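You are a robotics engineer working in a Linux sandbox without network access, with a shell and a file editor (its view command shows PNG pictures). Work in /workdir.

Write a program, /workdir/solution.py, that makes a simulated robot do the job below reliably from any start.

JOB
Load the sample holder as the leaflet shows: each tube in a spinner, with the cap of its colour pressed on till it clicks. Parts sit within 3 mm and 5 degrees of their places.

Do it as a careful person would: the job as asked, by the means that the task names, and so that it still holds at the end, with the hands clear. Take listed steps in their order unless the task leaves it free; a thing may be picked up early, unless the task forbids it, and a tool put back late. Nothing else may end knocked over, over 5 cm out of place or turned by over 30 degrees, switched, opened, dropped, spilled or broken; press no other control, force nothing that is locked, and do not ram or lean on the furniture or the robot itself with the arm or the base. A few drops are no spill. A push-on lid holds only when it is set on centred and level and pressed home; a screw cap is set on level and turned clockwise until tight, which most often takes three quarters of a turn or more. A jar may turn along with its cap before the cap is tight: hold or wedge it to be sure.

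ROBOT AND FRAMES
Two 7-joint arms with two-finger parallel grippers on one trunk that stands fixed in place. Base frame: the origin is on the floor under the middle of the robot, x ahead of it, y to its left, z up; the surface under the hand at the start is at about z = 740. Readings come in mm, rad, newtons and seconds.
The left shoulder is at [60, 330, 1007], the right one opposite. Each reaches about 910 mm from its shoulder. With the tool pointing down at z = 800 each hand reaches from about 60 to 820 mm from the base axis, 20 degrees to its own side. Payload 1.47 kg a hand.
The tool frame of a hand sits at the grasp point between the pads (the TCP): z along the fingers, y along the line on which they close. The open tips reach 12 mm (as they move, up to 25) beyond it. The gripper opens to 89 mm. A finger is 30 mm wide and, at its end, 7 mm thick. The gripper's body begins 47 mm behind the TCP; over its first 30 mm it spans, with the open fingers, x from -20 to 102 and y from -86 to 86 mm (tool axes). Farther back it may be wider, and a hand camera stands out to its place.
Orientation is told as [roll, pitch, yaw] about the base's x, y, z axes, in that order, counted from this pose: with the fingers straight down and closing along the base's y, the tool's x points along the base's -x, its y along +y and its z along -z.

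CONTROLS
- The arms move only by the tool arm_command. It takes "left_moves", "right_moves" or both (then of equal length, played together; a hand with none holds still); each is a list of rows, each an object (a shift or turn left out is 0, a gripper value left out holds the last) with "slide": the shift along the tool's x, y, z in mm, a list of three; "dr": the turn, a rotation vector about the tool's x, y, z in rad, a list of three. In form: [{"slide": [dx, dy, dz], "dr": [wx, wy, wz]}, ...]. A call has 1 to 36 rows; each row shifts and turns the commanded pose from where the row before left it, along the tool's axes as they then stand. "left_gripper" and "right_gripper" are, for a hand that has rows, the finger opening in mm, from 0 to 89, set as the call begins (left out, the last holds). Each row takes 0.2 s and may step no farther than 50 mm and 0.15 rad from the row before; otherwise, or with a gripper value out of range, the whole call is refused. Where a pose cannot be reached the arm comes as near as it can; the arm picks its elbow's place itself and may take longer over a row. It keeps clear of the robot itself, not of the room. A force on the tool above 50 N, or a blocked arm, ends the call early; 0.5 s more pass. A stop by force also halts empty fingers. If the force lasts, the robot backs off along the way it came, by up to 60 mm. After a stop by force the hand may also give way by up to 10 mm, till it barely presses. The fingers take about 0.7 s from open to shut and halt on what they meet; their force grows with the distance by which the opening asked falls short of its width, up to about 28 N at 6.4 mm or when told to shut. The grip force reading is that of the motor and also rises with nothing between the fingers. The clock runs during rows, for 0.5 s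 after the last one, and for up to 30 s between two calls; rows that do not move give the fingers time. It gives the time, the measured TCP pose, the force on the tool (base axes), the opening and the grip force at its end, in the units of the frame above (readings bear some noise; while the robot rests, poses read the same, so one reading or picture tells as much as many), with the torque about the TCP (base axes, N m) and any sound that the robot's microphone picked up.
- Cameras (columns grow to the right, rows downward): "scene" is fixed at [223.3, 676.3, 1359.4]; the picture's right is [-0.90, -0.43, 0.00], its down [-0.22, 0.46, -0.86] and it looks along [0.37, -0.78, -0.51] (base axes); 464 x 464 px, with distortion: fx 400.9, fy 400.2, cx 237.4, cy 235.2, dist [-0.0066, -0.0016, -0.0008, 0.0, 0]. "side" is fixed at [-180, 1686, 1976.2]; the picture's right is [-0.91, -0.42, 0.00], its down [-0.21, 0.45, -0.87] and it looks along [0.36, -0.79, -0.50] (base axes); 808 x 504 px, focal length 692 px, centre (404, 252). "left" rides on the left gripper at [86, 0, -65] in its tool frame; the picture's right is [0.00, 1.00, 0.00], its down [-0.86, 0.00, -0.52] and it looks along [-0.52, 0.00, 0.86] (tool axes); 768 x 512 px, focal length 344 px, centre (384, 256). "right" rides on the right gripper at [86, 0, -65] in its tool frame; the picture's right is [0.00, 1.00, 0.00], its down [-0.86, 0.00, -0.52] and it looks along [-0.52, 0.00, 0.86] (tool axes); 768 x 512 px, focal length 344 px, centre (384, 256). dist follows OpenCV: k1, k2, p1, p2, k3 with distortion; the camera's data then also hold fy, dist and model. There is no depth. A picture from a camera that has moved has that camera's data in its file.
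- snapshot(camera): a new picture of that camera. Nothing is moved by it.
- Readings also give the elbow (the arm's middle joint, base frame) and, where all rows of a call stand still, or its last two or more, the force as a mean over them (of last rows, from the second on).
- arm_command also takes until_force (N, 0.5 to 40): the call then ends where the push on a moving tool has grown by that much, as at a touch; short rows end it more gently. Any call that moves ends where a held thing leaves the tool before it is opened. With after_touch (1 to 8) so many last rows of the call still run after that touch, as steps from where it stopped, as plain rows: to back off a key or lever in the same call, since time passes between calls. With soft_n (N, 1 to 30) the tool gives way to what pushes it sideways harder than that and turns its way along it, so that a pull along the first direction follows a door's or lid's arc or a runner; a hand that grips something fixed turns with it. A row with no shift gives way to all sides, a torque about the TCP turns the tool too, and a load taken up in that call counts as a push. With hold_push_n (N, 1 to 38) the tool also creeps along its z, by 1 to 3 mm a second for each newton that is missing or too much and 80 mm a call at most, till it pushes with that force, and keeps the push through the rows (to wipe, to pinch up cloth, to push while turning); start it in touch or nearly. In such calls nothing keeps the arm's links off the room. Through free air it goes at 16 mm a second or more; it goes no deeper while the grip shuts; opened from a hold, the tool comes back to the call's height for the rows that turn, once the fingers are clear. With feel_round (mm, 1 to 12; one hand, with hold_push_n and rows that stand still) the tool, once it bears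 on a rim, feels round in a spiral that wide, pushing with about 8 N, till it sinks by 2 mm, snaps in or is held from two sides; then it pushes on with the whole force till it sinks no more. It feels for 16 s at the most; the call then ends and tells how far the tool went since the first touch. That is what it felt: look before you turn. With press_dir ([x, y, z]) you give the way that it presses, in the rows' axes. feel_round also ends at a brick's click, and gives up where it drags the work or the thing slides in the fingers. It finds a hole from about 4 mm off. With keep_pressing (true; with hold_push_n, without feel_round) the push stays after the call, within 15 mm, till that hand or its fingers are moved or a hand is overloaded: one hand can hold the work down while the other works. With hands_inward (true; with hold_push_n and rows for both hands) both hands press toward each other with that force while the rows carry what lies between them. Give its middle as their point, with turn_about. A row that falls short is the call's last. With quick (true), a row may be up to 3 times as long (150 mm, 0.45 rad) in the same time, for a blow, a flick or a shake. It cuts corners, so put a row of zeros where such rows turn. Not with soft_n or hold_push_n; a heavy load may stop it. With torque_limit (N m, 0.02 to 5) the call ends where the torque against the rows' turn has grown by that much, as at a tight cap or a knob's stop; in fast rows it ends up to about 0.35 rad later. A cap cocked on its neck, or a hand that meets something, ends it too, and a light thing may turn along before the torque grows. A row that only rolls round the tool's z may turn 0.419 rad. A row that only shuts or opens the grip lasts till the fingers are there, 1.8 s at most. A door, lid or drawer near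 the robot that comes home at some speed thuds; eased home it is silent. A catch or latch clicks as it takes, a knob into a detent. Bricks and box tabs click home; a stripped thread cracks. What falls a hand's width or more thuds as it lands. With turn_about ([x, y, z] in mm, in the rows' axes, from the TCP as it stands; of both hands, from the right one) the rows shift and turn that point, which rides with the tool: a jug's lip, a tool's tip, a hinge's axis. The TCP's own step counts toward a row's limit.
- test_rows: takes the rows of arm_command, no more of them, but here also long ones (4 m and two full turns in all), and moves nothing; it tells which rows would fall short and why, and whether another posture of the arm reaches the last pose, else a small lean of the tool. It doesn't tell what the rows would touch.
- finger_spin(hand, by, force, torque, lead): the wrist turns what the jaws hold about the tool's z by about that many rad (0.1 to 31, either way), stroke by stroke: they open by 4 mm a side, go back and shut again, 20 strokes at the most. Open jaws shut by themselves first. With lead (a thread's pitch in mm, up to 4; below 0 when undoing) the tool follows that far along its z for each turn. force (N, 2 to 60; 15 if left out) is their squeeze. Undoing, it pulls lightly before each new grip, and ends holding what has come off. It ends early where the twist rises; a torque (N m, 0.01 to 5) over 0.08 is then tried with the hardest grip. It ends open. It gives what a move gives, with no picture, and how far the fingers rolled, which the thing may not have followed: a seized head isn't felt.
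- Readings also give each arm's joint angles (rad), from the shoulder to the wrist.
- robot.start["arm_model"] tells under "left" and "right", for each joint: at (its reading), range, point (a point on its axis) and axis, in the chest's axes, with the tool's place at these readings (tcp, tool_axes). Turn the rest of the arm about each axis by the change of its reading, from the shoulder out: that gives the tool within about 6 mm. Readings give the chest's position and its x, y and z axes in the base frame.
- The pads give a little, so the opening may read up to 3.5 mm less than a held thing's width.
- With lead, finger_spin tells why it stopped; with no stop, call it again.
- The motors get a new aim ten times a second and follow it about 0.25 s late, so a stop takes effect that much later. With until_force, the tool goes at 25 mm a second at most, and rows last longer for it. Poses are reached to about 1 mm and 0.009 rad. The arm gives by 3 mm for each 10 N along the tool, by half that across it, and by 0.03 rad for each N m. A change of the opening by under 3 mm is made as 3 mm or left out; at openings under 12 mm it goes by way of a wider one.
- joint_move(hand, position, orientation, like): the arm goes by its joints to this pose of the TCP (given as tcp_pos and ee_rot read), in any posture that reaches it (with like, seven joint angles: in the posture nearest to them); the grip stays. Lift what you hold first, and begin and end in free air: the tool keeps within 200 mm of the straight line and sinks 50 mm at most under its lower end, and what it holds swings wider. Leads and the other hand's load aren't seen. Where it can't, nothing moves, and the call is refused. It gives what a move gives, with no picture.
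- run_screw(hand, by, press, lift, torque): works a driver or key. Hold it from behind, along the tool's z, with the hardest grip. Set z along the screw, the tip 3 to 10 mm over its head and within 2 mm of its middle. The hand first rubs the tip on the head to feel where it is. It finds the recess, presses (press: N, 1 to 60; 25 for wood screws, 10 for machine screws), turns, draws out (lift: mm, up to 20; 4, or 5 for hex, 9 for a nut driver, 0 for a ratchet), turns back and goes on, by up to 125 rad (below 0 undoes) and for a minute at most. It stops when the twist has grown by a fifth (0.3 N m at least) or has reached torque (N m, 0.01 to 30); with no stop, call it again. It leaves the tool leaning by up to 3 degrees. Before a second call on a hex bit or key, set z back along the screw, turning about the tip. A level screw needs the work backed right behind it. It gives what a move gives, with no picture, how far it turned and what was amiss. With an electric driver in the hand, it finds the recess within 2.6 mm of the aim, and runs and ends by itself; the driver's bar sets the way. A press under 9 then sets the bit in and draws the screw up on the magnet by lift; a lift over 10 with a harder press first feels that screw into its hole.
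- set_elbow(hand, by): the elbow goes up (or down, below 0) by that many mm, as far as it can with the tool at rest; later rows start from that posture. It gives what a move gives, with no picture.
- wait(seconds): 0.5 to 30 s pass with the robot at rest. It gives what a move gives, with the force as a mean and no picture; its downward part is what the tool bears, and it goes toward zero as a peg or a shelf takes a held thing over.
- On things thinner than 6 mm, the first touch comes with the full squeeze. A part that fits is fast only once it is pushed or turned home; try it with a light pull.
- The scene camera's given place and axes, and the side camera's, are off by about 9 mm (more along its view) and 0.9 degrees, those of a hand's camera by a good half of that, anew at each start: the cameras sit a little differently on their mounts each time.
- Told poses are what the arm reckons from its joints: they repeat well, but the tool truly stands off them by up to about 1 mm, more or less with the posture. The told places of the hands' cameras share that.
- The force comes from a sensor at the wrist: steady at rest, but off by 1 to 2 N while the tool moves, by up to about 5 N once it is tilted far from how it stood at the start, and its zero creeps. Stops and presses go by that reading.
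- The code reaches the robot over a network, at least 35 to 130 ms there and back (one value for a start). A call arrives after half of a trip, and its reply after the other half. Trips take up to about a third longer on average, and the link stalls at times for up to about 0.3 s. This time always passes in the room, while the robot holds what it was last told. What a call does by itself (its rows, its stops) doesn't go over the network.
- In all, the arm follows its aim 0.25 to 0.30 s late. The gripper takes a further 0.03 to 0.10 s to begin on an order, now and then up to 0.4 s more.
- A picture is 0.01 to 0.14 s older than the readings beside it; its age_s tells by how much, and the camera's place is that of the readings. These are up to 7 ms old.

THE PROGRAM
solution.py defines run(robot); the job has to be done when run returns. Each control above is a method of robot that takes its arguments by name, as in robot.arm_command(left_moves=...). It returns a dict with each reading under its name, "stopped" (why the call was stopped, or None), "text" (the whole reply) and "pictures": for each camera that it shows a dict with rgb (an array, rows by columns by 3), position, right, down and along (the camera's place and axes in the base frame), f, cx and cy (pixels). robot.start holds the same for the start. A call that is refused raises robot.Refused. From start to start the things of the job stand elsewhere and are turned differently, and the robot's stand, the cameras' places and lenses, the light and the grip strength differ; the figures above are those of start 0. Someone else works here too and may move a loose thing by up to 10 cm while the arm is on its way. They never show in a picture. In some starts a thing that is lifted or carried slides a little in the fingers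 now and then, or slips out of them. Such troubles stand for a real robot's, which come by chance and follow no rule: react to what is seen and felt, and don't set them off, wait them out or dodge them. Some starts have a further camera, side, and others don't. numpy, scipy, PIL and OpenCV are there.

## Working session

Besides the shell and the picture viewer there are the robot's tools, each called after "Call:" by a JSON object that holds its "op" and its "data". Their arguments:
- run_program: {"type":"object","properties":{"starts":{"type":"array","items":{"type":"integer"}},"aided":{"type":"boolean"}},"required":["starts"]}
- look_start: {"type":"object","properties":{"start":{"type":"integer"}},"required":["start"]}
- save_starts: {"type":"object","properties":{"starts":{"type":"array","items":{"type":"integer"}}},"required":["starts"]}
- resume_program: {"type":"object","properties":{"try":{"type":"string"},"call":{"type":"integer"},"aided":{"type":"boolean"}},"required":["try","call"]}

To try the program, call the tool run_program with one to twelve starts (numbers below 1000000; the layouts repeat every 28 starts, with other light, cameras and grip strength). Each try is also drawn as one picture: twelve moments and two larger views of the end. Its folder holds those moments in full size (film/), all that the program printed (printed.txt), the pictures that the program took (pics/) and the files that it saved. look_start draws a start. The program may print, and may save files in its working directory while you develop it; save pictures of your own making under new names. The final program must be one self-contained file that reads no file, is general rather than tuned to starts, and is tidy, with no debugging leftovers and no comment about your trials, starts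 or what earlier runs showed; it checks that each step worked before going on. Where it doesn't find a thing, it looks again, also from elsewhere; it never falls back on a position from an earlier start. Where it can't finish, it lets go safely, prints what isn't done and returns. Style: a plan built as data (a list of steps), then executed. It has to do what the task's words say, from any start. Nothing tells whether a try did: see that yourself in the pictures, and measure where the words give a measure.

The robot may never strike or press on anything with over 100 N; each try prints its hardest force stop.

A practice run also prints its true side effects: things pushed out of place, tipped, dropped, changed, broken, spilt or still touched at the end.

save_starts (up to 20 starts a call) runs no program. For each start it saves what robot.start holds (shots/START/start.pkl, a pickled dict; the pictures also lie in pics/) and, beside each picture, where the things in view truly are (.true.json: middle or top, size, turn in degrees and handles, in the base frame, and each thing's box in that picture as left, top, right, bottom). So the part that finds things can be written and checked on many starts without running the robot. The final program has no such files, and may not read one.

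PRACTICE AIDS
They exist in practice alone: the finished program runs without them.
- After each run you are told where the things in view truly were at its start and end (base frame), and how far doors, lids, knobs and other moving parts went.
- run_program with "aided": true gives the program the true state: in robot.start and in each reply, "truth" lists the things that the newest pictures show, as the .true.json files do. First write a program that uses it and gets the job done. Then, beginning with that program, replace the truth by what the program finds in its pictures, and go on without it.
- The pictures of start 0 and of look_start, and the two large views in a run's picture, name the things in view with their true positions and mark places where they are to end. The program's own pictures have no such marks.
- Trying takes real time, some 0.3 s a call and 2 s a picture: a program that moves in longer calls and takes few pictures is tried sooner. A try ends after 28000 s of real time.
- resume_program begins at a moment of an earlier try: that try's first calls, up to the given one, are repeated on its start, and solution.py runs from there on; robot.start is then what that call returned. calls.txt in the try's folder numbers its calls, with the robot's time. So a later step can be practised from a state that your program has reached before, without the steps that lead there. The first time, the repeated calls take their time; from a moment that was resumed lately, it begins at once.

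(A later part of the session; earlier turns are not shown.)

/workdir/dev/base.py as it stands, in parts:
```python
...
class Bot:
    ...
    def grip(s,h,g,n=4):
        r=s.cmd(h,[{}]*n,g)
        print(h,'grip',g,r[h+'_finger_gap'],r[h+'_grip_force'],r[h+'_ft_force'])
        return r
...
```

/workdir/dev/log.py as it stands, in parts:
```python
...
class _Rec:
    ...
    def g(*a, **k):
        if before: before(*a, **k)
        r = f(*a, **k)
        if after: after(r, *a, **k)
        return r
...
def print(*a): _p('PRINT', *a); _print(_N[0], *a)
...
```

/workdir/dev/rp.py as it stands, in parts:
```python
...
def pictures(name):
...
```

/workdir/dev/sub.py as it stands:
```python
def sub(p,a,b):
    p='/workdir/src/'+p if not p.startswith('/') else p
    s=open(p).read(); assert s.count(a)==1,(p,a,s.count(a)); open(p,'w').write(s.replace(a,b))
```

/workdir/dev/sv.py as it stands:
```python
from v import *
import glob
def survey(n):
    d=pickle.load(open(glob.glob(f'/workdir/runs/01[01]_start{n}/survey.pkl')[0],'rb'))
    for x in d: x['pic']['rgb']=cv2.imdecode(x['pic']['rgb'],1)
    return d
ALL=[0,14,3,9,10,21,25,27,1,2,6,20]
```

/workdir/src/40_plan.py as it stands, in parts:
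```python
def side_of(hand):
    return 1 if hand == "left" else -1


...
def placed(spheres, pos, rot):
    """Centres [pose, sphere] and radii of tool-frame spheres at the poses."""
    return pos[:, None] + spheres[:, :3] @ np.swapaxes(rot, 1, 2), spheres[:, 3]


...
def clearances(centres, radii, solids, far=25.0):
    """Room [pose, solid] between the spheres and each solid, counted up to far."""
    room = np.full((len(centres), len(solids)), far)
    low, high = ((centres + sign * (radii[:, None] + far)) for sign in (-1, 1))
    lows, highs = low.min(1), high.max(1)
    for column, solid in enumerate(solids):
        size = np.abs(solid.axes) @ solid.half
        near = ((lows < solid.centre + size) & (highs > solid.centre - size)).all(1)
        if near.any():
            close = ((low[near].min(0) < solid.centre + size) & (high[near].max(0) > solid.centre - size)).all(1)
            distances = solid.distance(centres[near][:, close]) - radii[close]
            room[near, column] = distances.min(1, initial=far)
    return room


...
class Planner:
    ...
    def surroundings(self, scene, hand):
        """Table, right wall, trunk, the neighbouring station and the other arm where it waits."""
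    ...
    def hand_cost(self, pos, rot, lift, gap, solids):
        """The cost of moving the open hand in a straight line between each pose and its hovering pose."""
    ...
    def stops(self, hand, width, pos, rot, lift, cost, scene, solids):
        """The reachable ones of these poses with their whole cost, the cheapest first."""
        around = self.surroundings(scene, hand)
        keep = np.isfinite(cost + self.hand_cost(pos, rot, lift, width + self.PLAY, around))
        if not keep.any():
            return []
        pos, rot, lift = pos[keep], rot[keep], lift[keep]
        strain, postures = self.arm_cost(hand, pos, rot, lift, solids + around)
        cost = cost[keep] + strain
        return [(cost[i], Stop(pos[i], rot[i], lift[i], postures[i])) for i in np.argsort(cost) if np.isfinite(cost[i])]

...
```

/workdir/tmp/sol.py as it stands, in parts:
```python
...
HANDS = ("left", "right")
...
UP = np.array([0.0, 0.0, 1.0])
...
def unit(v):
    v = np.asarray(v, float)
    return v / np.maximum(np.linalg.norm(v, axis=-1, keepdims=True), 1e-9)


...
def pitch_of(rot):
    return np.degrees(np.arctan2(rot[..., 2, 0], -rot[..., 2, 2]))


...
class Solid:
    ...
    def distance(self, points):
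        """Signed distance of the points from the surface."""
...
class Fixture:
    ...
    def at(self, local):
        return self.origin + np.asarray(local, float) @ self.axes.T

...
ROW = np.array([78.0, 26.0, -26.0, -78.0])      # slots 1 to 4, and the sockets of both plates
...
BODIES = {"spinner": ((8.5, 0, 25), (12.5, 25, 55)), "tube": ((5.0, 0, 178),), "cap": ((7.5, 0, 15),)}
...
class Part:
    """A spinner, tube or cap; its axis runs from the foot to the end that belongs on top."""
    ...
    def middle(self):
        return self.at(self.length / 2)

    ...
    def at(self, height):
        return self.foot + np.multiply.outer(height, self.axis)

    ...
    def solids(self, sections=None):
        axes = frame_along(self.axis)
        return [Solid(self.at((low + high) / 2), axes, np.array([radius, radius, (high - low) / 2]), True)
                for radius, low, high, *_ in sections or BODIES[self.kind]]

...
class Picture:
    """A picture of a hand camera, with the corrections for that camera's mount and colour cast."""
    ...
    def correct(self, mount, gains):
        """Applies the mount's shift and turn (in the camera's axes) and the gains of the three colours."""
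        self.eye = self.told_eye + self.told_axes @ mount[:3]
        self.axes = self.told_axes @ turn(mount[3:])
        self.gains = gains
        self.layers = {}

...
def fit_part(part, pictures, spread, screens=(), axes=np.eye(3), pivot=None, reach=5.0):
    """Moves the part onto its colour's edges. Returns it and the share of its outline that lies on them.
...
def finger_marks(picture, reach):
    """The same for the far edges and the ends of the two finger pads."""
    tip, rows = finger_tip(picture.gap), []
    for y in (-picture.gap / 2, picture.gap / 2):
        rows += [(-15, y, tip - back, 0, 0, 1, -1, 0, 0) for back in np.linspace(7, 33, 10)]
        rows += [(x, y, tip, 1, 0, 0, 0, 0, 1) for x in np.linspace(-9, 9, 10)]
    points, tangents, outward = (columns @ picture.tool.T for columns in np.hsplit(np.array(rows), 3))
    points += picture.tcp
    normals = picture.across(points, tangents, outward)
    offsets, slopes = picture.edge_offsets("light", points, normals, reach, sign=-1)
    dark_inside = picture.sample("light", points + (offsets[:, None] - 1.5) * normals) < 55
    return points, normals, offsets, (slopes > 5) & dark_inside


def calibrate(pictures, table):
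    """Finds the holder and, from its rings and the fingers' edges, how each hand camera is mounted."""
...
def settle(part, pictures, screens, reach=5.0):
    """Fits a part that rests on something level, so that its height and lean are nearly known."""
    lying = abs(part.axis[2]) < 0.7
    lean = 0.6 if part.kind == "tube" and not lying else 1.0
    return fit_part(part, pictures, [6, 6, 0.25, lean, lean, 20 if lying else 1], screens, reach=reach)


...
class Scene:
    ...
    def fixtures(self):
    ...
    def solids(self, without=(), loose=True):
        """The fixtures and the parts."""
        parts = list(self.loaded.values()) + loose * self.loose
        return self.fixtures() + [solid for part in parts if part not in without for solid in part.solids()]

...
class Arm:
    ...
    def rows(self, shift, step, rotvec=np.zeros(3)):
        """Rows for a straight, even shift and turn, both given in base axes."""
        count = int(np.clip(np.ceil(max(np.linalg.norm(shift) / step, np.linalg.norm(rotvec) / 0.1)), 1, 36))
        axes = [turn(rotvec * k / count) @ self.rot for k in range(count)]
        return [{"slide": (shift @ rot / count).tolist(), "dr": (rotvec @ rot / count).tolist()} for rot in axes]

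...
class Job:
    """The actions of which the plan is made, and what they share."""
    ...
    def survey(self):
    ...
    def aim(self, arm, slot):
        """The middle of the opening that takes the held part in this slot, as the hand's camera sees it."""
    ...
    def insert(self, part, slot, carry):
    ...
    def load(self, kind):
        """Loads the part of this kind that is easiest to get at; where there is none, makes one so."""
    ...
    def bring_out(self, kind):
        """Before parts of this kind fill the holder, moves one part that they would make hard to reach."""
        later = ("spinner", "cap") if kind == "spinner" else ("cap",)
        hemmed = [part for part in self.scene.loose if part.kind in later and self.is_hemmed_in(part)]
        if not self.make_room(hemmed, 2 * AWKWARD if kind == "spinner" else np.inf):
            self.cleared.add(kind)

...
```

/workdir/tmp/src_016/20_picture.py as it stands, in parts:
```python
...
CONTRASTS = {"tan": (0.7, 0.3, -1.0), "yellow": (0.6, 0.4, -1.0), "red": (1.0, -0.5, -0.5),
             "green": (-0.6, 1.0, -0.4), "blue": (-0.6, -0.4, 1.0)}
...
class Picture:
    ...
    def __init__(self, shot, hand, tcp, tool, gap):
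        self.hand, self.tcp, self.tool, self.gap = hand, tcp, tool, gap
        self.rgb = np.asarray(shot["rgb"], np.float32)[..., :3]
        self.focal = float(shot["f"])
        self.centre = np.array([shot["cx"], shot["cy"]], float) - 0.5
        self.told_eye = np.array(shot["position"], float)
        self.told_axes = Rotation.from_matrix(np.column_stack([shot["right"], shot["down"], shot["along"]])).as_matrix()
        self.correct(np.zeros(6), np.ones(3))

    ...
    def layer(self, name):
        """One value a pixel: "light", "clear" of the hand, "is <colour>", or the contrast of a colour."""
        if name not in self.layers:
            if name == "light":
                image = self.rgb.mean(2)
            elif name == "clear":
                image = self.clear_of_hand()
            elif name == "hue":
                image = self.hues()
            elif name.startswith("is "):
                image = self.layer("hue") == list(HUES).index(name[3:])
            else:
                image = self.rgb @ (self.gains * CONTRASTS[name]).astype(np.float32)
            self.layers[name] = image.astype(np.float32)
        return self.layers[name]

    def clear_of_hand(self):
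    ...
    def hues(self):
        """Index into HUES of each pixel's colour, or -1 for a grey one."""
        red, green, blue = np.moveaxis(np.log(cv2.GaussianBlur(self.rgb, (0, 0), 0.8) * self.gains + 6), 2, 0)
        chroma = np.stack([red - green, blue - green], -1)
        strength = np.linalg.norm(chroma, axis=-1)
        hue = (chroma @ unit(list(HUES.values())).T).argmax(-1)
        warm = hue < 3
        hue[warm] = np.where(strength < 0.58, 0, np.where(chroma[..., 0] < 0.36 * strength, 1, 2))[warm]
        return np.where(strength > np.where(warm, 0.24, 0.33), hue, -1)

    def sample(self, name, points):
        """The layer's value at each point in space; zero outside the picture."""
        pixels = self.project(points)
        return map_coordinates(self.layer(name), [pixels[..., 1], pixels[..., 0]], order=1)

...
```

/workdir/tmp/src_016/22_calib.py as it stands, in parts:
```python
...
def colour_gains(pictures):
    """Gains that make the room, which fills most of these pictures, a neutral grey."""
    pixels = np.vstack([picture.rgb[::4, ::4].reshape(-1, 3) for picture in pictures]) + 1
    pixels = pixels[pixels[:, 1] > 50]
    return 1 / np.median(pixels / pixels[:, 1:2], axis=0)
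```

```bash
cd /workdir; ls -la runs/019_start49 runs/019_start49/pics | head -40; cat runs/019_start49/printed.txt; tail -3 runs/019_start49/calls.txt | cut -c1-200; python3 dev/odd.py runs/019_start4[78] runs/019_start5* runs/019_start83
```

```text
runs/019_start49:
total 1072
drwxr-xr-x  4 agent agent   4096 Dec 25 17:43 .
drwxr-xr-x 55 agent agent   4096 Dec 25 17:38 ..
-rw-r--r--  1 agent agent    732 Jan  1  1970 calls.txt
drwxr-xr-x  2 agent agent   4096 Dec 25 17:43 film
-rw-r--r--  1 agent agent 984101 Jan  1  1970 film.png
drwxr-xr-x  2 agent agent   4096 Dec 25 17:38 pics
-rw-r--r--  1 agent agent      0 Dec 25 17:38 printed.txt
-rw-r--r--  1 agent agent  89871 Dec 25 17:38 solution.py

runs/019_start49/pics:
total 10128
drwxr-xr-x 2 agent agent   4096 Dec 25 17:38 .
drwxr-xr-x 4 agent agent   4096 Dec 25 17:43 ..
-rw-r--r-- 1 agent agent    193 Jan  1  1970 000_left.json
-rw-r--r-- 1 agent agent 521398 Jan  1  1970 000_left.png
-rw-r--r-- 1 agent agent    194 Jan  1  1970 000_right.json
-rw-r--r-- 1 agent agent 496423 Jan  1  1970 000_right.png
-rw-r--r-- 1 agent agent    272 Jan  1  1970 000_scene.json
-rw-r--r-- 1 agent agent 335489 Jan  1  1970 000_scene.png
-rw-r--r-- 1 agent agent    196 Jan  1  1970 000_side.json
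-rw-r--r-- 1 agent agent 623794 Jan  1  1970 000_side.png
-rw-r--r-- 1 agent agent    199 Jan  1  1970 005_right.json
-rw-r--r-- 1 agent agent 497687 Jan  1  1970 005_right.png
-rw-r--r-- 1 agent agent    195 Jan  1  1970 007_right.json
-rw-r--r-- 1 agent agent 518933 Jan  1  1970 007_right.png
-rw-r--r-- 1 agent agent    197 Jan  1  1970 010_right.json
-rw-r--r-- 1 agent agent 522007 Jan  1  1970 010_right.png
-rw-r--r-- 1 agent agent    197 Jan  1  1970 012_right.json
-rw-r--r-- 1 agent agent 483230 Jan  1  1970 012_right.png
-rw-r--r-- 1 agent agent    198 Jan  1  1970 014_right.json
-rw-r--r-- 1 agent agent 505247 Jan  1  1970 014_right.png
-rw-r--r-- 1 agent agent    195 Jan  1  1970 017_right.json
-rw-r--r-- 1 agent agent 514905 Jan  1  1970 017_right.png
-rw-r--r-- 1 agent agent    196 Jan  1  1970 019_right.json
-rw-r--r-- 1 agent agent 528802 Jan  1  1970 019_right.png
-rw-r--r-- 1 agent agent    201 Jan  1  1970 022_right.json
-rw-r--r-- 1 agent agent 477474 Jan  1  1970 022_right.png
-rw-r--r-- 1 agent agent    194 Jan  1  1970 027_left.json
35 48.3 s joint_move
36 48.4 s snapshot
37 52.0 s joint_move
019_start47 spinner: 89 settle [ 1.3 -0.52 0.06] m0.90 err [2.3 0.6 1.2] tt 0; spinner: 106 seated [ 1.29 -0.63 1.75] t0.9 err [1.2 0.1 2.3] tt 0; 307 blue cap rim; 313 blue cap rim; yellow cap: 340 held [ 0.07 -0.09 0.04] dt0.0 t1.1 m0.26 err [0.2 2. 0.7] tt 1
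019_start48 57 S-0.4; spinner: 122 held [-0.08 0.12 0.11] dt0.0 t0.1 m0.83 err [ 1.1 -2.5 1.5] tt 0; spinner: 133 seated [ 0.81 -0.2 1.82] t2.0 err [ 0.2 -1.1 2.3] tt 0; blue tube: 231 held [-0.01 0.31 2.03] dt0.1 t0.3 m0.92 err [0. 0.2 0.3] tt 0; yellow cap: 334 held [-0.08 -0.28 -1.13] dt0.0 t0.3 m0.62 err [-0.2 -0.3 0. ] tt 0
019_start50 spinner: 96 grip [-0.52 0.74 -0.01] t0.2 m0.80 err [-2.9 -0. 0.1] tt 1; spinner: 100 held [ 0.1 -0.24 0.16] dt0.2 t0.3 m0.71 err [-3. 0. 1.] tt 1; 134 S0.2; red cap: 288 grip [-0.51 -1.9 -0.02] t0.0 m0.76 err [-2.8 -1.5 -0. ] tt 0; red cap: 292 held [0.04 0.03 0.05] dt0.0 t0.2 m0.71 err [-3.3 -0.6 0.3] tt 0; 297 red cap rim; 303 red cap rim; green cap: 325 grip [-0.3 1.17 0. ] t0.0 m0.32 err [-1.2 -1.4 -0.2] tt 0; yellow cap: 356 held [0.08 0.08 0.14] dt0.0 t0.4 m0.50 err [-2.8 -0.5 -0. ] tt 0; 361 yellow cap rim; 367 yellow cap rim
019_start51 spinner: 73 grip [-1.49 -0.41 -0.04] t0.1 m0.84 err [-2.5 1. 0.2] tt 0; spinner: 77 held [-0.38 0.31 -1.01] dt0.5 t0.8 m0.81 err [-2.7 -0.8 1. ] tt 0; 261 PRINT load cap 1 of 4: the fingers shut to 0 mm, not on the blue cap
019_start52 37 stage; yellow cap: 47 grip [0.32 0.12 0.02] t0.0 m0.34 err [ 0.3 0.9 -0.2] tt 0; spinner: 67 grip [-0.07 1.54 -0.22] t0.1 m0.85 err [-0.6 3.4 -0.6] tt 0; spinner: 71 held [ 0.16 0.01 -0.05] dt0.1 t0.5 m0.86 err [-1. 3.1 0.5] tt 0; spinner: 97 held [-0.04 -0.31 -0.08] dt0.2 t0.5 m0.40 err [-2.3 2.4 0.7] tt 0; spinner: 118 grip [-0.64 0.23 -0. ] t0.0 m0.00 err [-1.1 0.2 -0.2] tt 0; spinner: 122 held [-0.14 1.4 0.21] dt0.5 t0.5 m0.87 err [-0.5 1.2 0.5] tt 0; blue tube: 245 held [-0.09 -0.23 0.07] dt0.1 t0.2 m0.82 err [-0.7 2.5 0.9] tt 1; green cap: 300 held [-0.17 -0. 1.51] dt0.0 t0.4 m0.73 err [-1.6 1.6 1.4] tt 0
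019_start53 37 stage; 53 stage; 53 red cap cost 8.2; 109 stage; red cap: 128 settle [-0.66 -2.63 0.01] m0.97 err [0.8 0.5 0.5] tt 0; spinner: 142 held [ 0.63 0.76 -1.32] dt0.2 t0.5 m0.81 err [0.9 0.9 0.5] tt 0; 369 yellow cap rim; 373 yellow cap rim; blue cap: 395 grip [-0.62 -1.6 -0.04] t0.0 m0.75 err [-0.2 -2.6 -0.3] tt 0; blue cap: 399 held [-0.09 -0.03 -0.07] dt0.0 t0.8 m0.81 err [ 0.4 -3. 0.8] tt 1; 402 blue cap rim; 408 blue cap rim
019_start54 spinner: 95 grip [ 0.77 -0.03 0.07] t0.2 m0.88 err [2.3 0.7 0.2] tt 0; spinner: 118 grip [ 0.7 -0.3 0.02] t0.1 m0.82 err [ 2.7 -0.4 0.1] tt 0; blue cap: 300 held [ 0.3 0.22 -1.69] dt0.0 t0.2 m0.74 err [-1.2 -0.6 0.3] tt 0
019_start83 37 stage; blue cap: 43 settle [-0.14 -0.42 -0.01] m0.97 err [-0.5 -2.8 0.7] tt 89; blue cap: 47 grip [0.11 4.37 0.12] t91.1 m0.44 err [ 0.6 1.6 -2.1] tt 89; 56 stage; spinner: 66 grip [-1.03 -0.68 0.02] t0.0 m0.72 err [-1.4 -2.7 -0.1] tt 0; 74 stage; red cap: 85 grip [ 0.42 -0.63 0.01] t0.0 m0.37 err [ 1. 0.1 -0.4] tt 0; 94 stage; 94 spinner cost 7.4; spinner: 102 settle [-0.63 -1.54 -0. ] m0.92 err [-1. -2.9 0.1] tt 90; spinner: 106 grip [-0.67 -0.07 -0.16] t90.2 m0.72 err [-1.6 -3. -0.1] tt 90; 154 stage; spinner: 159 settle [ 0.66 -0.85 -0.01] m0.96 err [-0.4 -2.5 0.1] tt 90; spinner: 163 grip [ 0.13 -1.83 -0.19] t89.5 m0.68 err [ 1.8 -3.4 -0.1] tt 90; spinner: 231 held [ 0.05 -0.25 0.14] dt0.2 t0.5 m0.38 err [-2.1 1. 0.8] tt 0; green tube: 298 held [-0.38 0.15 -2.89] dt0.3 t0.5 m0.89 err [-0.2 -0.7 0.4] tt 0; green cap: 423 grip [-0.06 -0.02 0.01] t0.0 m0.33 err [-1. -0.6 -0.3] tt 0; yellow cap: 454 held [-0.02 0.04 -1.25] dt0.0 t0.4 m0.79 err [ 0.2 -1.3 -1.3] tt 0
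```

```bash
cd /workdir; cat runs/019_start49/pics/005_right.json; echo; ls runs/019_start49/pics | tr '\n' ' '; free -m; cat > tmp/t1.py <<'EOF'
import sys; sys.path.insert(0,'/workdir/dev')
from lib import *
import glob,json,resource,faulthandler
faulthandler.dump_traceback_later(200,exit=True)
def mem(s): print(s,'%.0fs'%time.process_time(),resource.getrusage(0).ru_maxrss//1024,'MB',flush=True)
st=pickle.load(open('/workdir/shots/21/start.pkl','rb'))
P=[]
for f in sorted(glob.glob('/workdir/runs/019_start49/pics/*.png')):
    if '/000_' in f: continue
    j=json.load(open(f[:-4]+'.json')); j['rgb']=cv2.imread(f)[:,:,::-1]; h='left' if 'left' in f else 'right'
    C=np.column_stack([j['right'],j['down'],j['along']]); T=C@np.linalg.inv(np.array([[0,1,0],[-.856,0,-.517],[-.517,0,.856]]).T)
    T=Rotation.from_matrix(T).as_matrix()
    P.append(Picture(j,h,np.array(j['position'])-T@[86,0,-65],T,88.8))
class R: start=st
job=Job(R); job.park=lambda but=None:None; job.tour=lambda arm:[p for p in P if p.hand==arm.hand]
job.survey(); mem('survey'); print([(str(p),p.middle.round(),round(p.tilt)) for p in job.scene.loose])
pickle.dump(job.scene,open('/workdir/tmp/scene21.pkl','wb'))
job.stage=lambda p,c: print('stage',p,c.cost)
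job.bring_out('spinner'); mem('bring')
EOF
OMP_NUM_THREADS=1 python3 tmp/t1.py
```

```text
{"position": [344.8, -183.7, 1105.1], "right": [0.1725, 0.9851, -0.0031], "down": [0.8443, -0.1461, 0.5156], "along": [0.5075, -0.0915, -0.8568], "f": 344.4, "cx": 384.0, "cy": 256.0, "age_s": 0.024}
000_left.json 000_left.png 000_right.json 000_right.png 000_scene.json 000_scene.png 000_side.json 000_side.png 005_right.json 005_right.png 007_right.json 007_right.png 010_right.json 010_right.png 012_right.json 012_right.png 014_right.json 014_right.png 017_right.json 017_right.png 019_right.json 019_right.png 022_right.json 022_right.png 027_left.json 027_left.png 029_left.json 029_left.png 032_left.json 032_left.png 034_left.json 034_left.png 036_left.json 036_left.png 039_left.json 039_left.png 041_left.json 041_left.png 044_left.json 044_left.png                total        used        free      shared  buff/cache   available
Mem:            3984         357        3331          13         525        3627
Swap:              0           0           0
survey 28s 504 MB
[('red tube', array([617., 140., 841.]), 0), ('yellow tube', array([516., 115., 841.]), 0), ('blue tube', array([668., 152., 841.]), 0), ('green tube', array([567., 128., 841.]), 0), ('spinner', array([ 444., -364.,  768.]), 0), ('spinner', array([562.,   1., 767.]), 0), ('spinner', array([ 538., -180.,  768.]), 0), ('spinner', array([ 533., -106.,  767.]), 1), ('red cap', array([ 622., -216.,  748.]), 180), ('yellow cap', array([ 694., -136.,  747.]), 0), ('blue cap', array([ 716., -406.,  748.]), 0), ('green cap', array([ 500., -185.,  748.]), 1)]
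stage yellow cap 2.3294523217462917
bring 43s 696 MB
```

```bash
cd /workdir; for d in runs/019_*; do echo $d $(stat -c %y $d/solution.py $d/pics $d/film $d/printed.txt| cut -c12-19); done; for d in runs/019_start{47,52,53,83}; do sed -n 36,39p $d/calls.txt | tr '\n' ';'; echo; done; nproc; cat /sys/fs/cgroup/memory.max /sys/fs/cgroup/memory.events /sys/fs/cgroup/cpu.max 2>/dev/null; dmesg 2>/dev/null | tail -5; ps aux | head -20
```

```text
runs/019_start47 17:38:57 17:58:13 17:59:13 17:58:27
runs/019_start48 17:38:01 17:57:52 17:58:52 17:58:06
runs/019_start49 17:38:01 17:38:55 17:43:09 17:38:01
runs/019_start50 17:38:00 17:59:52 18:00:38 18:00:05
runs/019_start51 17:38:02 18:00:35 18:01:20 18:00:47
runs/019_start52 17:38:31 17:58:56 17:59:52 17:59:09
runs/019_start53 17:38:30 18:03:10 18:04:11 18:03:22
runs/019_start54 17:38:26 17:58:03 17:58:58 17:58:14
runs/019_start83 17:38:27 18:04:24 18:05:26 18:04:36
36 46.6 s snapshot;37 50.2 s joint_move;38 51.0 s joint_move;39 53.2 s arm_command;
36 46.0 s snapshot;37 49.6 s joint_move;38 50.4 s joint_move;39 52.9 s arm_command;
36 49.7 s snapshot;37 53.3 s joint_move;38 54.2 s joint_move;39 56.4 s arm_command;
36 46.5 s snapshot;37 50.1 s joint_move;38 50.9 s joint_move;39 53.3 s arm_command;
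2
USER       PID %CPU %MEM    VSZ   RSS TTY      STAT START   TIME COMMAND
root         1  0.6  0.3  65580 13496 ?        S<Ll 13:41   1:40 /process_api --firecracker-init --addr 0.0.0.0:2024 --max-ws-buffer-size 32768 --block-local-connections --log-vsock-port 5002 --control-vsock-port 5001 --listen-vsock-port 2024 --tcp-readiness-only --auth-required
root         2  0.0  0.0      0     0 ?        S    13:41   0:00 [kthreadd]
root         3  0.0  0.0      0     0 ?        S    13:41   0:00 [pool_workqueue_release]
root         4  0.0  0.0      0     0 ?        I<   13:41   0:00 [kworker/R-rcu_gp]
root         5  0.0  0.0      0     0 ?        I<   13:41   0:00 [kworker/R-sync_wq]
root         6  0.0  0.0      0     0 ?        I<   13:41   0:00 [kworker/R-kvfree_rcu_reclaim]
root         7  0.0  0.0      0     0 ?        I<   13:41   0:00 [kworker/R-slub_flushwq]
root         8  0.0  0.0      0     0 ?        I<   13:41   0:00 [kworker/R-netns]
root        10  0.0  0.0      0     0 ?        I<   13:41   0:00 [kworker/0:0H-kblockd]
root        13  0.0  0.0      0     0 ?        I<   13:41   0:00 [kworker/R-mm_percpu_wq]
root        14  0.0  0.0      0     0 ?        S    13:41   0:00 [ksoftirqd/0]
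root        15  0.0  0.0      0     0 ?        I    13:41   0:03 [rcu_preempt]
root        16  0.0  0.0      0     0 ?        S    13:41   0:00 [rcu_exp_par_gp_kthread_worker/0]
root        17  0.0  0.0      0     0 ?        S    13:41   0:00 [rcu_exp_gp_kthread_worker]
root        18  0.0  0.0      0     0 ?        S    13:41   0:00 [migration/0]
root        19  0.0  0.0      0     0 ?        I<   13:41   0:00 [kworker/R-vmap_drain]
root        20  0.0  0.0      0     0 ?        I<   13:41   0:00 [kworker/R-vmap_drain_helpers]
root        21  0.0  0.0      0     0 ?        S    13:41   0:00 [cpuhp/0]
root        22  0.0  0.0      0     0 ?        S    13:41   0:00 [cpuhp/1]
```

```bash
cd /workdir
cp tmp/t1.py dev/prof.py; sed -i 's/^job.survey(); mem/import cProfile,pstats; pr=cProfile.Profile(); pr.enable()\njob.survey(); pr.disable(); pstats.Stats(pr).sort_stats("cumtime").print_stats(28); mem/; s/^job.bring_out(.spinner.); mem/pr=cProfile.Profile(); pr.enable(); job.bring_out("spinner"); pr.disable(); pstats.Stats(pr).sort_stats("cumtime").print_stats(22); mem/; /pickle.dump/d' dev/prof.py; OMP_NUM_THREADS=1 python3 dev/prof.py | grep -E "^ +[0-9/]+ +[0-9]|MB" | sed 's#/[^ ]*/##' | cut -c1-110
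```

```text
        1    0.000    0.000   25.531   25.531 sol.py:1367(survey)
        1    0.001    0.001   20.232   20.232 sol.py:776(read_parts)
        9    0.038    0.004   18.241    2.027 sol.py:625(find_parts)
     8080    0.366    0.000   12.038    0.001 sol.py:316(sees)
       72    0.103    0.001   11.231    0.156 sol.py:357(fit_part)
       64    0.000    0.000    9.835    0.154 sol.py:618(settle)
   195978    4.608    0.000    9.292    0.000 sol.py:87(entry)
      197    0.102    0.001    8.616    0.044 sol.py:388(colour_votes)
    15135    0.035    0.000    8.383    0.001 sol.py:311(sample)
     4650    0.509    0.000    4.206    0.001 sol.py:185(outline)
   997485    4.192    0.000    4.192    0.000 {method 'reduce' of 'numpy.ufunc' objects}
    18762    3.663    0.000    3.663    0.000 sol.py:270(project)
    15135    0.077    0.000    3.525    0.000 _interpolation.py:374(map_coordinates)
    15135    3.071    0.000    3.071    0.000 {built-in method scipy.ndimage._nd_image.geometric_transform}
        3    0.001    0.000    2.076    0.692 sol.py:505(match_outline)
    47079    0.555    0.000    1.858    0.000 numeric.py:1556(cross)
        4    0.000    0.000    1.836    0.459 sol.py:738(seated_part)
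        1    0.010    0.010    1.809    1.809 sol.py:451(calibrate)
     3531    0.286    0.000    1.808    0.001 sol.py:328(edge_offsets)
   400009    0.141    0.000    1.689    0.000 {method 'min' of 'numpy.ndarray' objects}
   395863    0.133    0.000    1.686    0.000 {method 'max' of 'numpy.ndarray' objects}
     4650    0.041    0.000    1.643    0.000 sol.py:179(shows_colour)
        2    0.001    0.001    1.629    0.814 sol.py:521(find_plate)
   395863    0.080    0.000    1.553    0.000 _methods.py:41(_amax)
   400009    0.082    0.000    1.549    0.000 _methods.py:45(_amin)
      100    0.000    0.000    1.491    0.015 sol.py:398(colour_share)
      212    1.438    0.007    1.438    0.007 {filter2D}
survey 26s 505 MB
        1    0.000    0.000   16.167   16.167 sol.py:1618(bring_out)
        9    0.010    0.001   16.136    1.793 sol.py:1092(best_carry)
       27    0.014    0.001   12.793    0.474 sol.py:1046(picks)
        8    0.000    0.000   10.625    1.328 sol.py:1609(is_hemmed_in)
        8    0.002    0.000   10.617    1.327 sol.py:1112(loading)
     1964    1.687    0.001    9.676    0.005 sol.py:904(clearances)
       83    0.024    0.000    9.483    0.114 sol.py:1035(stops)
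      157    0.057    0.000    9.284    0.059 sol.py:1014(hand_cost)
   207893    6.133    0.000    6.133    0.000 {method 'reduce' of 'numpy.ufunc' objects}
        1    0.000    0.000    5.541    5.541 sol.py:1594(make_room)
        1    0.000    0.000    5.541    5.541 sol.py:1596(stagings)
        2    0.001    0.000    5.541    2.771 sol.py:1133(staging)
       79    0.010    0.000    4.927    0.062 sol.py:1023(arm_cost)
      196    0.529    0.003    4.546    0.023 sol.py:824(follow)
       79    0.025    0.000    3.522    0.045 sol.py:838(solve)
    21194    0.011    0.000    3.171    0.000 {method 'max' of 'numpy.ndarray' objects}
    21194    0.006    0.000    3.160    0.000 _methods.py:41(_amax)
     8097    0.898    0.000    2.799    0.000 sol.py:78(distance)
     3953    1.752    0.000    2.553    0.001 sol.py:811(forward)
    20615    0.011    0.000    2.120    0.000 {method 'min' of 'numpy.ndarray' objects}
    20615    0.006    0.000    2.110    0.000 _methods.py:45(_amin)
       65    0.004    0.000    1.740    0.027 sol.py:1070(places)
bring 42s 696 MB
```

```bash
cd /workdir && cat > tmp/e1.py <<'EOF'
import sys; sys.path.insert(0,'/workdir/dev')
from sub import sub
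P='20_picture.py'
sub(P,'np.asarray(shot["rgb"], np.float32)[..., :3]','np.asarray(shot["rgb"])[..., :3]')
sub(P,'''        """One value a pixel: "light", "clear" of the hand, "is <colour>", or the contrast of a colour."""
        if name not in self.layers:
            if name == "light":
                image = self.rgb.mean(2)
''','''        """One value a pixel: "light", "clear" of the hand, "is <colour>", or the contrast of a colour."""
        if name not in self.layers:
            if name == "light":
                image = self.rgb.mean(2, dtype=np.float32)
''')
sub(P,'''                image = self.rgb @ (self.gains * CONTRASTS[name]).astype(np.float32)
            self.layers[name] = image.astype(np.float32)
''','''                image = self.rgb @ (self.gains * CONTRASTS[name]).astype(np.float32)
                self.layers = {other: kept for other, kept in self.layers.items() if other not in CONTRASTS}
            self.layers[name] = image
''')
sub(P,'''        red, green, blue = np.moveaxis(np.log(cv2.GaussianBlur(self.rgb, (0, 0), 0.8) * self.gains + 6), 2, 0)
''','''        smooth = cv2.GaussianBlur(self.rgb.astype(np.float32), (0, 0), 0.8)
        red, green, blue = np.moveaxis(np.log(smooth * self.gains + 6), 2, 0)
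''')
sub(P,'''np.where(warm, 0.24, 0.33), hue, -1)''','''np.where(warm, 0.24, 0.33), hue, -1).astype(np.int8)''')
sub(P,'''pixels[..., 0]], order=1)''','''pixels[..., 0]], np.float32, order=1)''')
sub('22_calib.py','''for picture in pictures]) + 1
''','''for picture in pictures]) + 1.0
''')
P='40_plan.py'
sub(P,'''    room = np.full((len(centres), len(solids)), far)
    low, high = ((centres + sign * (radii[:, None] + far)) for sign in (-1, 1))
    lows, highs = low.min(1), high.max(1)
    for column, solid in enumerate(solids):
        size = np.abs(solid.axes) @ solid.half
        near = ((lows < solid.centre + size) & (highs > solid.centre - size)).all(1)
        if near.any():
            close = ((low[near].min(0) < solid.centre + size) & (high[near].max(0) > solid.centre - size)).all(1)
            distances = solid.distance(centres[near][:, close]) - radii[close]
            room[near, column] = distances.min(1, initial=far)
    return room
''','''    room = np.full((len(centres), len(solids)), far)
    middles = np.array([solid.centre for solid in solids])[:, None]
    sizes = np.array([np.abs(solid.axes) @ solid.half for solid in solids])[:, None] + radii[:, None] + far
    for first in range(0, len(centres), BATCH):
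        batch = centres[first:first + BATCH]
        close = ((batch.min(0) < middles + sizes) & (batch.max(0) > middles - sizes)).all(2)
        for column in np.flatnonzero(close.any(1)):
            distances = solids[column].distance(batch[:, close[column]]) - radii[close[column]]
            room[first:first + BATCH, column] = distances.min(1, initial=far)
    return room
''')
sub(P,'''def side_of(hand):''','''BATCH = 100     # poses that are tested against the solids at a time


def side_of(hand):''')
sub(P,'''        around = self.surroundings(scene, hand)
        keep = np.isfinite(cost + self.hand_cost(pos, rot, lift, width + self.PLAY, around))
''','''        around, keep = self.surroundings(scene, hand), np.isfinite(cost)
        keep[keep] = np.isfinite(self.hand_cost(pos[keep], rot[keep], lift[keep], width + self.PLAY, around))
''')
sub(P,'''    return pos[:, None] + spheres[:, :3] @ np.swapaxes(rot, 1, 2), spheres[:, 3]''','''    return pos[:, None] + spheres[:, :3] @ np.swapaxes(rot, 1, 2), spheres[:, 3]''')
EOF
python3 tmp/e1.py; ./build.sh; OMP_NUM_THREADS=1 python3 dev/prof.py | grep -E "^ +[0-9/]+ +[0-9]|MB|stage|rror" | sed 's#/[^ ]*/##' | cut -c1-110 | grep -E "MB|stage|rror|clearances|hand_cost|arm_cost|sees|layer|hues"
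```

```text
     8080    0.373    0.000   11.877    0.001 sol.py:318(sees)
survey 26s 242 MB
stage yellow cap 2.3294523309777717
       79    0.010    0.000    4.953    0.063 sol.py:1027(arm_cost)
     1964    0.677    0.000    3.146    0.002 sol.py:909(clearances)
      157    0.021    0.000    2.616    0.017 sol.py:1018(hand_cost)
bring 36s 285 MB
```

```bash
cd /workdir; cat > dev/bias.py <<'EOF'
"errors of held cap and aimed tube top along/across the jaws, from logs"
import sys,re,pickle,numpy as np,cv2
sys.path.insert(0,'/workdir/dev')
from rp import *
from multiprocessing import Pool
def one(name):
    P,sc=pictures(name); L=open(f'/workdir/runs/{name}/log.txt').read().splitlines(); rows=[]
    vec=lambda l:[np.array(x.split(),float) for x in re.findall(r'\[([^\]]*)\]',l)]
    for i,l in enumerate(L):
        w=l.split()
        if w[1]=='TAKE': take=l; kind='spinner' if w[2]=='spinner' else w[3]; col=w[2]
        if w[1]=='grip': g=(int(w[0]),vec(l))
        if w[1]=='settle': s=(int(w[0]),vec(l))
        if w[1]=='aim' and kind=='cap':
            p=P[int(w[0])]; slot=int(w[2]); mouth=sc.holder.at([0,ROW[slot],190])+vec(l)[0]; h=vec(L[i-1])
            T=[t for t in p.truth if t['name']==col+' sample tube']
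            if not T or len(h)<2 or len(g[1])<2 or len(s[1])<2: continue
            fr=lambda p: np.array([unit(np.cross(p.tool[:,1],UP)),p.tool[:,1],UP])
            rim=0
            for m in L[i+1:]:
                if 'True' in m and '4.0N' in m and float(m.split()[7])>6: rim+=1
                elif ' ! ' not in m: break
            rows.append([*(fr(P[s[0]])@s[1][1]),*(fr(P[g[0]])@g[1][1]),*(fr(p)@h[1]),*(fr(p)@(mouth-T[0]['centre']))[:2],*(fr(p)@vec(l)[0])[:2],pitch_of(p.tool),rim])
    return rows
if __name__=='__main__':
    with Pool(2) as p: R=np.array(sum(p.map(one,[a[5:] for a in sys.argv[1:]]),[]))
    np.save('/workdir/tmp/bias.npy',R); print(len(R)); print('settle(3) grip(3) held(3) tube(2) aim(2) pitch rim'); print(R.mean(0)); print(R.std(0))
    d=R[:,9:11]-R[:,6:8]; print('aim error ahead/across',d.mean(0),d.std(0))
    for r in np.unique(R[:,-1]): m=R[:,-1]==r; print(r,m.sum(),d[m].mean(0),d[m].std(0),R[m].mean(0))
EOF
OMP_NUM_THREADS=1 python3 dev/bias.py runs/018_* runs/019_start4[78] runs/019_start5* runs/019_start83 runs/017_start3[3678]
```

```text
80
settle(3) grip(3) held(3) tube(2) aim(2) pitch rim
[ -0.43  -0.1    0.65  -0.91  -0.07  -0.29  -0.93  -0.09   0.09   0.37  -0.16   0.47  -0.16 -14.18   0.57]
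[0.95 0.75 0.2  1.08 0.59 0.34 1.13 0.69 0.52 1.   0.83 0.89 0.71 7.29 1.1 ]
aim error ahead/across [ 1.3  -0.07] [0.94 0.84]
0.0 60 [ 1.02 -0.19] [0.83 0.81] [ -0.29  -0.2    0.61  -0.68  -0.11  -0.34  -0.73  -0.1    0.02   0.28  -0.3    0.4   -0.23 -12.62   0.  ]
2.0 18 [2.11 0.23] [0.56 0.84] [ -0.84   0.15   0.79  -1.6    0.09  -0.15  -1.49  -0.04   0.33   0.62   0.19   0.64  -0.01 -19.29   2.  ]
4.0 1 [1.33 0.46] [0. 0.] [  1.07   0.15   0.7   -0.27  -0.73  -0.3    0.07   0.27   0.     1.41   0.73   0.34   0.76 -14.38   4.  ]
6.0 1 [3.96 1.31] [0. 0.] [ -3.3    1.41   0.6   -3.1    0.01  -0.4   -3.6   -0.8    0.4    0.36   0.51   1.57   0.99 -15.81   6.  ]
```

```bash
cd /workdir; cat > tmp/t1.py <<'EOF'
import sys,re,pickle,numpy as np,glob,collections
from scipy.spatial.transform import Rotation
TD=np.diag([-1.,1,-1]); UP=np.array([0,0,1.]); A=collections.defaultdict(list)
vec=lambda l:[np.array(x.split(),float) for x in re.findall(r'\[([^\]]*)\]',l)]
for d in sys.argv[1:]:
    try: start,log=pickle.load(open(d+'/rec.pkl','rb'))
    except FileNotFoundError: continue
    for l in open(d+'/log.txt').read().splitlines():
        w=l.split()
        if len(w)<2: continue
        if w[1]=='TAKE': kind='spinner' if w[2]=='spinner' else w[3]; up=bool(re.search(r' t[0-5] ',l))
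        if w[1] in('settle','grip','held','seated') and up and len(vec(l))>1:
            n,a,r=log[int(w[0])-1]; h=a['camera']; R=Rotation.from_euler('xyz',log[int(w[0])-2][2][h+'_ee_rot']).as_matrix()@TD
            ah=np.cross(R[:,1],UP); ah/=np.linalg.norm(ah); v=vec(l)
            A[kind,w[1]].append([v[1]@ah,v[1]@R[:,1],v[1][2],v[0]@ah])
for k in sorted(A): a=np.array(A[k]); print(k,len(a),a.mean(0).round(2),a.std(0).round(2))
EOF
python3 tmp/t1.py runs/018_* runs/019_* runs/017_start3[3678]
```

```text
('cap', 'grip') 88 [-0.85 -0.07 -0.29 -0.44] [1.05 0.57 0.33 0.6 ]
('cap', 'held') 80 [-0.93 -0.09  0.09  0.04] [1.13 0.69 0.52 0.17]
('cap', 'seated') 80 [-0.32 -0.1  -0.09  0.02] [0.93 0.74 0.61 0.54]
('cap', 'settle') 95 [-0.36 -0.13  0.65 -0.33] [0.9  0.71 0.2  0.9 ]
('spinner', 'grip') 83 [-1.12 -0.2  -0.1  -0.81] [1.12 0.57 0.39 0.67]
('spinner', 'held') 80 [-1.23 -0.14  0.35 -0.03] [1.19 0.7  0.49 0.52]
('spinner', 'seated') 80 [-0.34 -0.03  1.14 -0.19] [0.67 0.59 0.57 0.3 ]
('spinner', 'settle') 86 [-0.37 -0.1   0.81 -0.27] [0.9  0.69 0.29 0.7 ]
('tube', 'grip') 80 [-0.22  0.17  0.28 -0.3 ] [0.77 0.72 0.16 0.35]
('tube', 'held') 80 [-0.11  0.18  0.29 -0.03] [0.85 0.72 0.45 0.18]
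('tube', 'seated') 80 [ 0.16  0.1  -0.21  0.15] [0.73 0.67 0.66 0.21]
('tube', 'settle') 80 [0.01 0.22 0.27 0.32] [0.78 0.82 0.16 0.79]
```

```bash
cd /workdir; cat > dev/bias2.py <<'EOF'
import sys,re,inspect,collections
sys.path.insert(0,'/workdir/dev')
from rp import *
from multiprocessing import Pool
SRC=inspect.getsource(S.finger_marks)
VAR=[(0,0),(1,0),(0,1),(-1,-1)]
def one(name):
    P,sc=pictures(name); L=open(f'/workdir/runs/{name}/log.txt').read().splitlines(); first=list(P.values())[:16]; A=collections.defaultdict(list); items=[]
    vec=lambda l:[np.array(x.split(),float) for x in re.findall(r'\[([^\]]*)\]',l)]
    for l in L:
        w=l.split()
        if w[1]=='TAKE': kind='spinner' if w[2]=='spinner' else w[3]; col='tan' if kind=='spinner' else w[2]; up=bool(re.search(r' t[0-5] ',l)); at=vec(l)[0]
        if w[1] in('settle','grip') and up and len(vec(l))>1: items.append((kind,col,w[1],P[int(w[0])],at))
    for dx,dz in VAR:
        exec(SRC.replace('(-15, y,',f'(-15+{dx}, y,').replace('(x, y, tip, 1',f'(x, y, tip+{dz}, 1'),S.__dict__)
        for p in first: p.correct(np.zeros(6),p.gains)
        m,H=calibrate(first,740)
        for h in HANDS: A[dx,dz,'mount',''].append(m[h]*[1,1,1,1e3,1e3,1e3])
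        A[dx,dz,'holder',''].append([(H.origin[0]-645+25)%50-25,(H.origin[1]-40+25)%50-25,H.origin[2]-740])
        for p in first:
            _,_,off,ok=S.finger_marks(p,1.5); k=np.arange(40)%20<10
            if ok[k].any() and ok[~k].any(): A[dx,dz,'resid',''].append([np.median(off[ok&k]),np.median(off[ok&~k])])
        for kind,col,what,p,at in items:
            p.correct(m[p.hand],p.gains); nm={'spinner':'spinner','tube':col+' sample tube','cap':col+' cap'}[kind]
            t=min((t for t in p.truth if t['name']==nm),key=lambda t:np.linalg.norm(at-t['centre'])); c=np.array(t['centre'],float)
            if np.linalg.norm(c-at)>8: continue
            part=Part(kind,col,np.array([c[0],c[1],740+12*(c[2]-BODIES[kind][-1][2]/2>746)]),UP)
            f,mt=fit_part(part,[p],[3,3,.05,.1,.1,.1],sc.fixtures(),reach=3); ah=unit(np.cross(p.tool[:,1],UP))
            if mt>.5: A[dx,dz,kind,what].append([(f.middle-c)@ah,(f.middle-c)@p.tool[:,1],mt])
    return A
if __name__=='__main__':
    with Pool(2) as p: R=p.map(one,[a[5:] for a in sys.argv[1:]])
    for k in sorted(R[0]): a=np.array(sum((r[k] for r in R),[])); print(k,len(a),a.mean(0).round(2),a.std(0).round(2))
EOF
time OMP_NUM_THREADS=1 python3 dev/bias2.py runs/018_* runs/019_start4[78] runs/019_start5* runs/019_start83 runs/017_start3[3678]
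```

```text
(-1, -1, 'cap', 'grip') 79 [ 0.97 -0.12  0.73] [1.12 0.86 0.11]
(-1, -1, 'cap', 'settle') 90 [ 0.68 -0.12  0.96] [0.88 0.72 0.05]
(-1, -1, 'holder', '') 20 [-0.28  0.31 -0.09] [0.53 0.65 0.05]
(-1, -1, 'mount', '') 40 [-0.2   2.05 -2.39  2.58  2.   -1.33] [3.27 3.34 6.54 6.02 5.3  5.85]
(-1, -1, 'resid', '') 320 [-0.27 -0.2 ] [0.37 0.31]
(-1, -1, 'spinner', 'grip') 82 [ 1.04 -0.21  0.8 ] [1.14 0.62 0.06]
(-1, -1, 'spinner', 'settle') 83 [ 0.72 -0.12  0.9 ] [0.94 0.7  0.04]
(-1, -1, 'tube', 'grip') 80 [1.24 0.16 0.89] [0.81 0.8  0.07]
(-1, -1, 'tube', 'settle') 80 [0.84 0.2  0.91] [0.82 0.84 0.04]
(0, 0, 'cap', 'grip') 82 [-0.62 -0.09  0.76] [1.02 0.83 0.12]
(0, 0, 'cap', 'settle') 90 [-0.26 -0.11  0.97] [0.88 0.72 0.04]
(0, 0, 'holder', '') 20 [-0.31  0.32 -0.12] [0.52 0.65 0.05]
(0, 0, 'mount', '') 40 [-0.18  0.63 -2.09 -1.31  1.97 -1.3 ] [3.27 3.36 6.57 5.91 5.37 5.91]
(0, 0, 'resid', '') 320 [-0.21 -0.37] [0.34 0.34]
(0, 0, 'spinner', 'grip') 82 [-0.72 -0.2   0.84] [1.19 0.66 0.05]
(0, 0, 'spinner', 'settle') 83 [-0.2  -0.11  0.9 ] [0.95 0.7  0.04]
(0, 0, 'tube', 'grip') 80 [0.12 0.18 0.91] [0.79 0.78 0.07]
(0, 0, 'tube', 'settle') 80 [0.27 0.23 0.92] [0.8  0.82 0.05]
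(0, 1, 'cap', 'grip') 81 [-1.39 -0.1   0.77] [1.08 0.82 0.11]
(0, 1, 'cap', 'settle') 90 [-0.58 -0.13  0.97] [0.86 0.71 0.05]
(0, 1, 'holder', '') 20 [-0.37  0.33 -0.16] [0.53 0.65 0.03]
(0, 1, 'mount', '') 40 [-0.18  0.08 -1.6  -2.88  1.98 -1.29] [3.27 3.39 6.61 5.82 5.43 5.96]
(0, 1, 'resid', '') 320 [-0.26 -0.59] [0.34 0.39]
(0, 1, 'spinner', 'grip') 82 [-1.54 -0.2   0.84] [1.27 0.69 0.05]
(0, 1, 'spinner', 'settle') 83 [-0.51 -0.11  0.9 ] [0.95 0.71 0.04]
(0, 1, 'tube', 'grip') 80 [-0.31  0.18  0.91] [0.85 0.77 0.07]
(0, 1, 'tube', 'settle') 80 [0.21 0.24 0.92] [0.81 0.79 0.05]
(1, 0, 'cap', 'grip') 81 [-1.52 -0.12  0.76] [1.2  0.85 0.11]
(1, 0, 'cap', 'settle') 90 [-0.86 -0.12  0.97] [0.91 0.72 0.05]
(1, 0, 'holder', '') 20 [-0.28  0.3  -0.1 ] [0.52 0.65 0.05]
(1, 0, 'mount', '') 40 [-0.19 -0.21 -2.24 -3.59  1.97 -1.28] [3.28 3.36 6.55 5.9  5.4  5.91]
(1, 0, 'resid', '') 320 [-0.07 -0.31] [0.34 0.33]
(1, 0, 'spinner', 'grip') 82 [-1.68 -0.2   0.84] [1.26 0.67 0.04]
(1, 0, 'spinner', 'settle') 83 [-0.83 -0.11  0.9 ] [0.96 0.7  0.03]
(1, 0, 'tube', 'grip') 80 [-0.71  0.18  0.91] [0.82 0.78 0.07]
(1, 0, 'tube', 'settle') 80 [-0.26  0.22  0.92] [0.82 0.81 0.05]
real	1m57.356s
user	3m30.993s
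sys	0m2.004s
```

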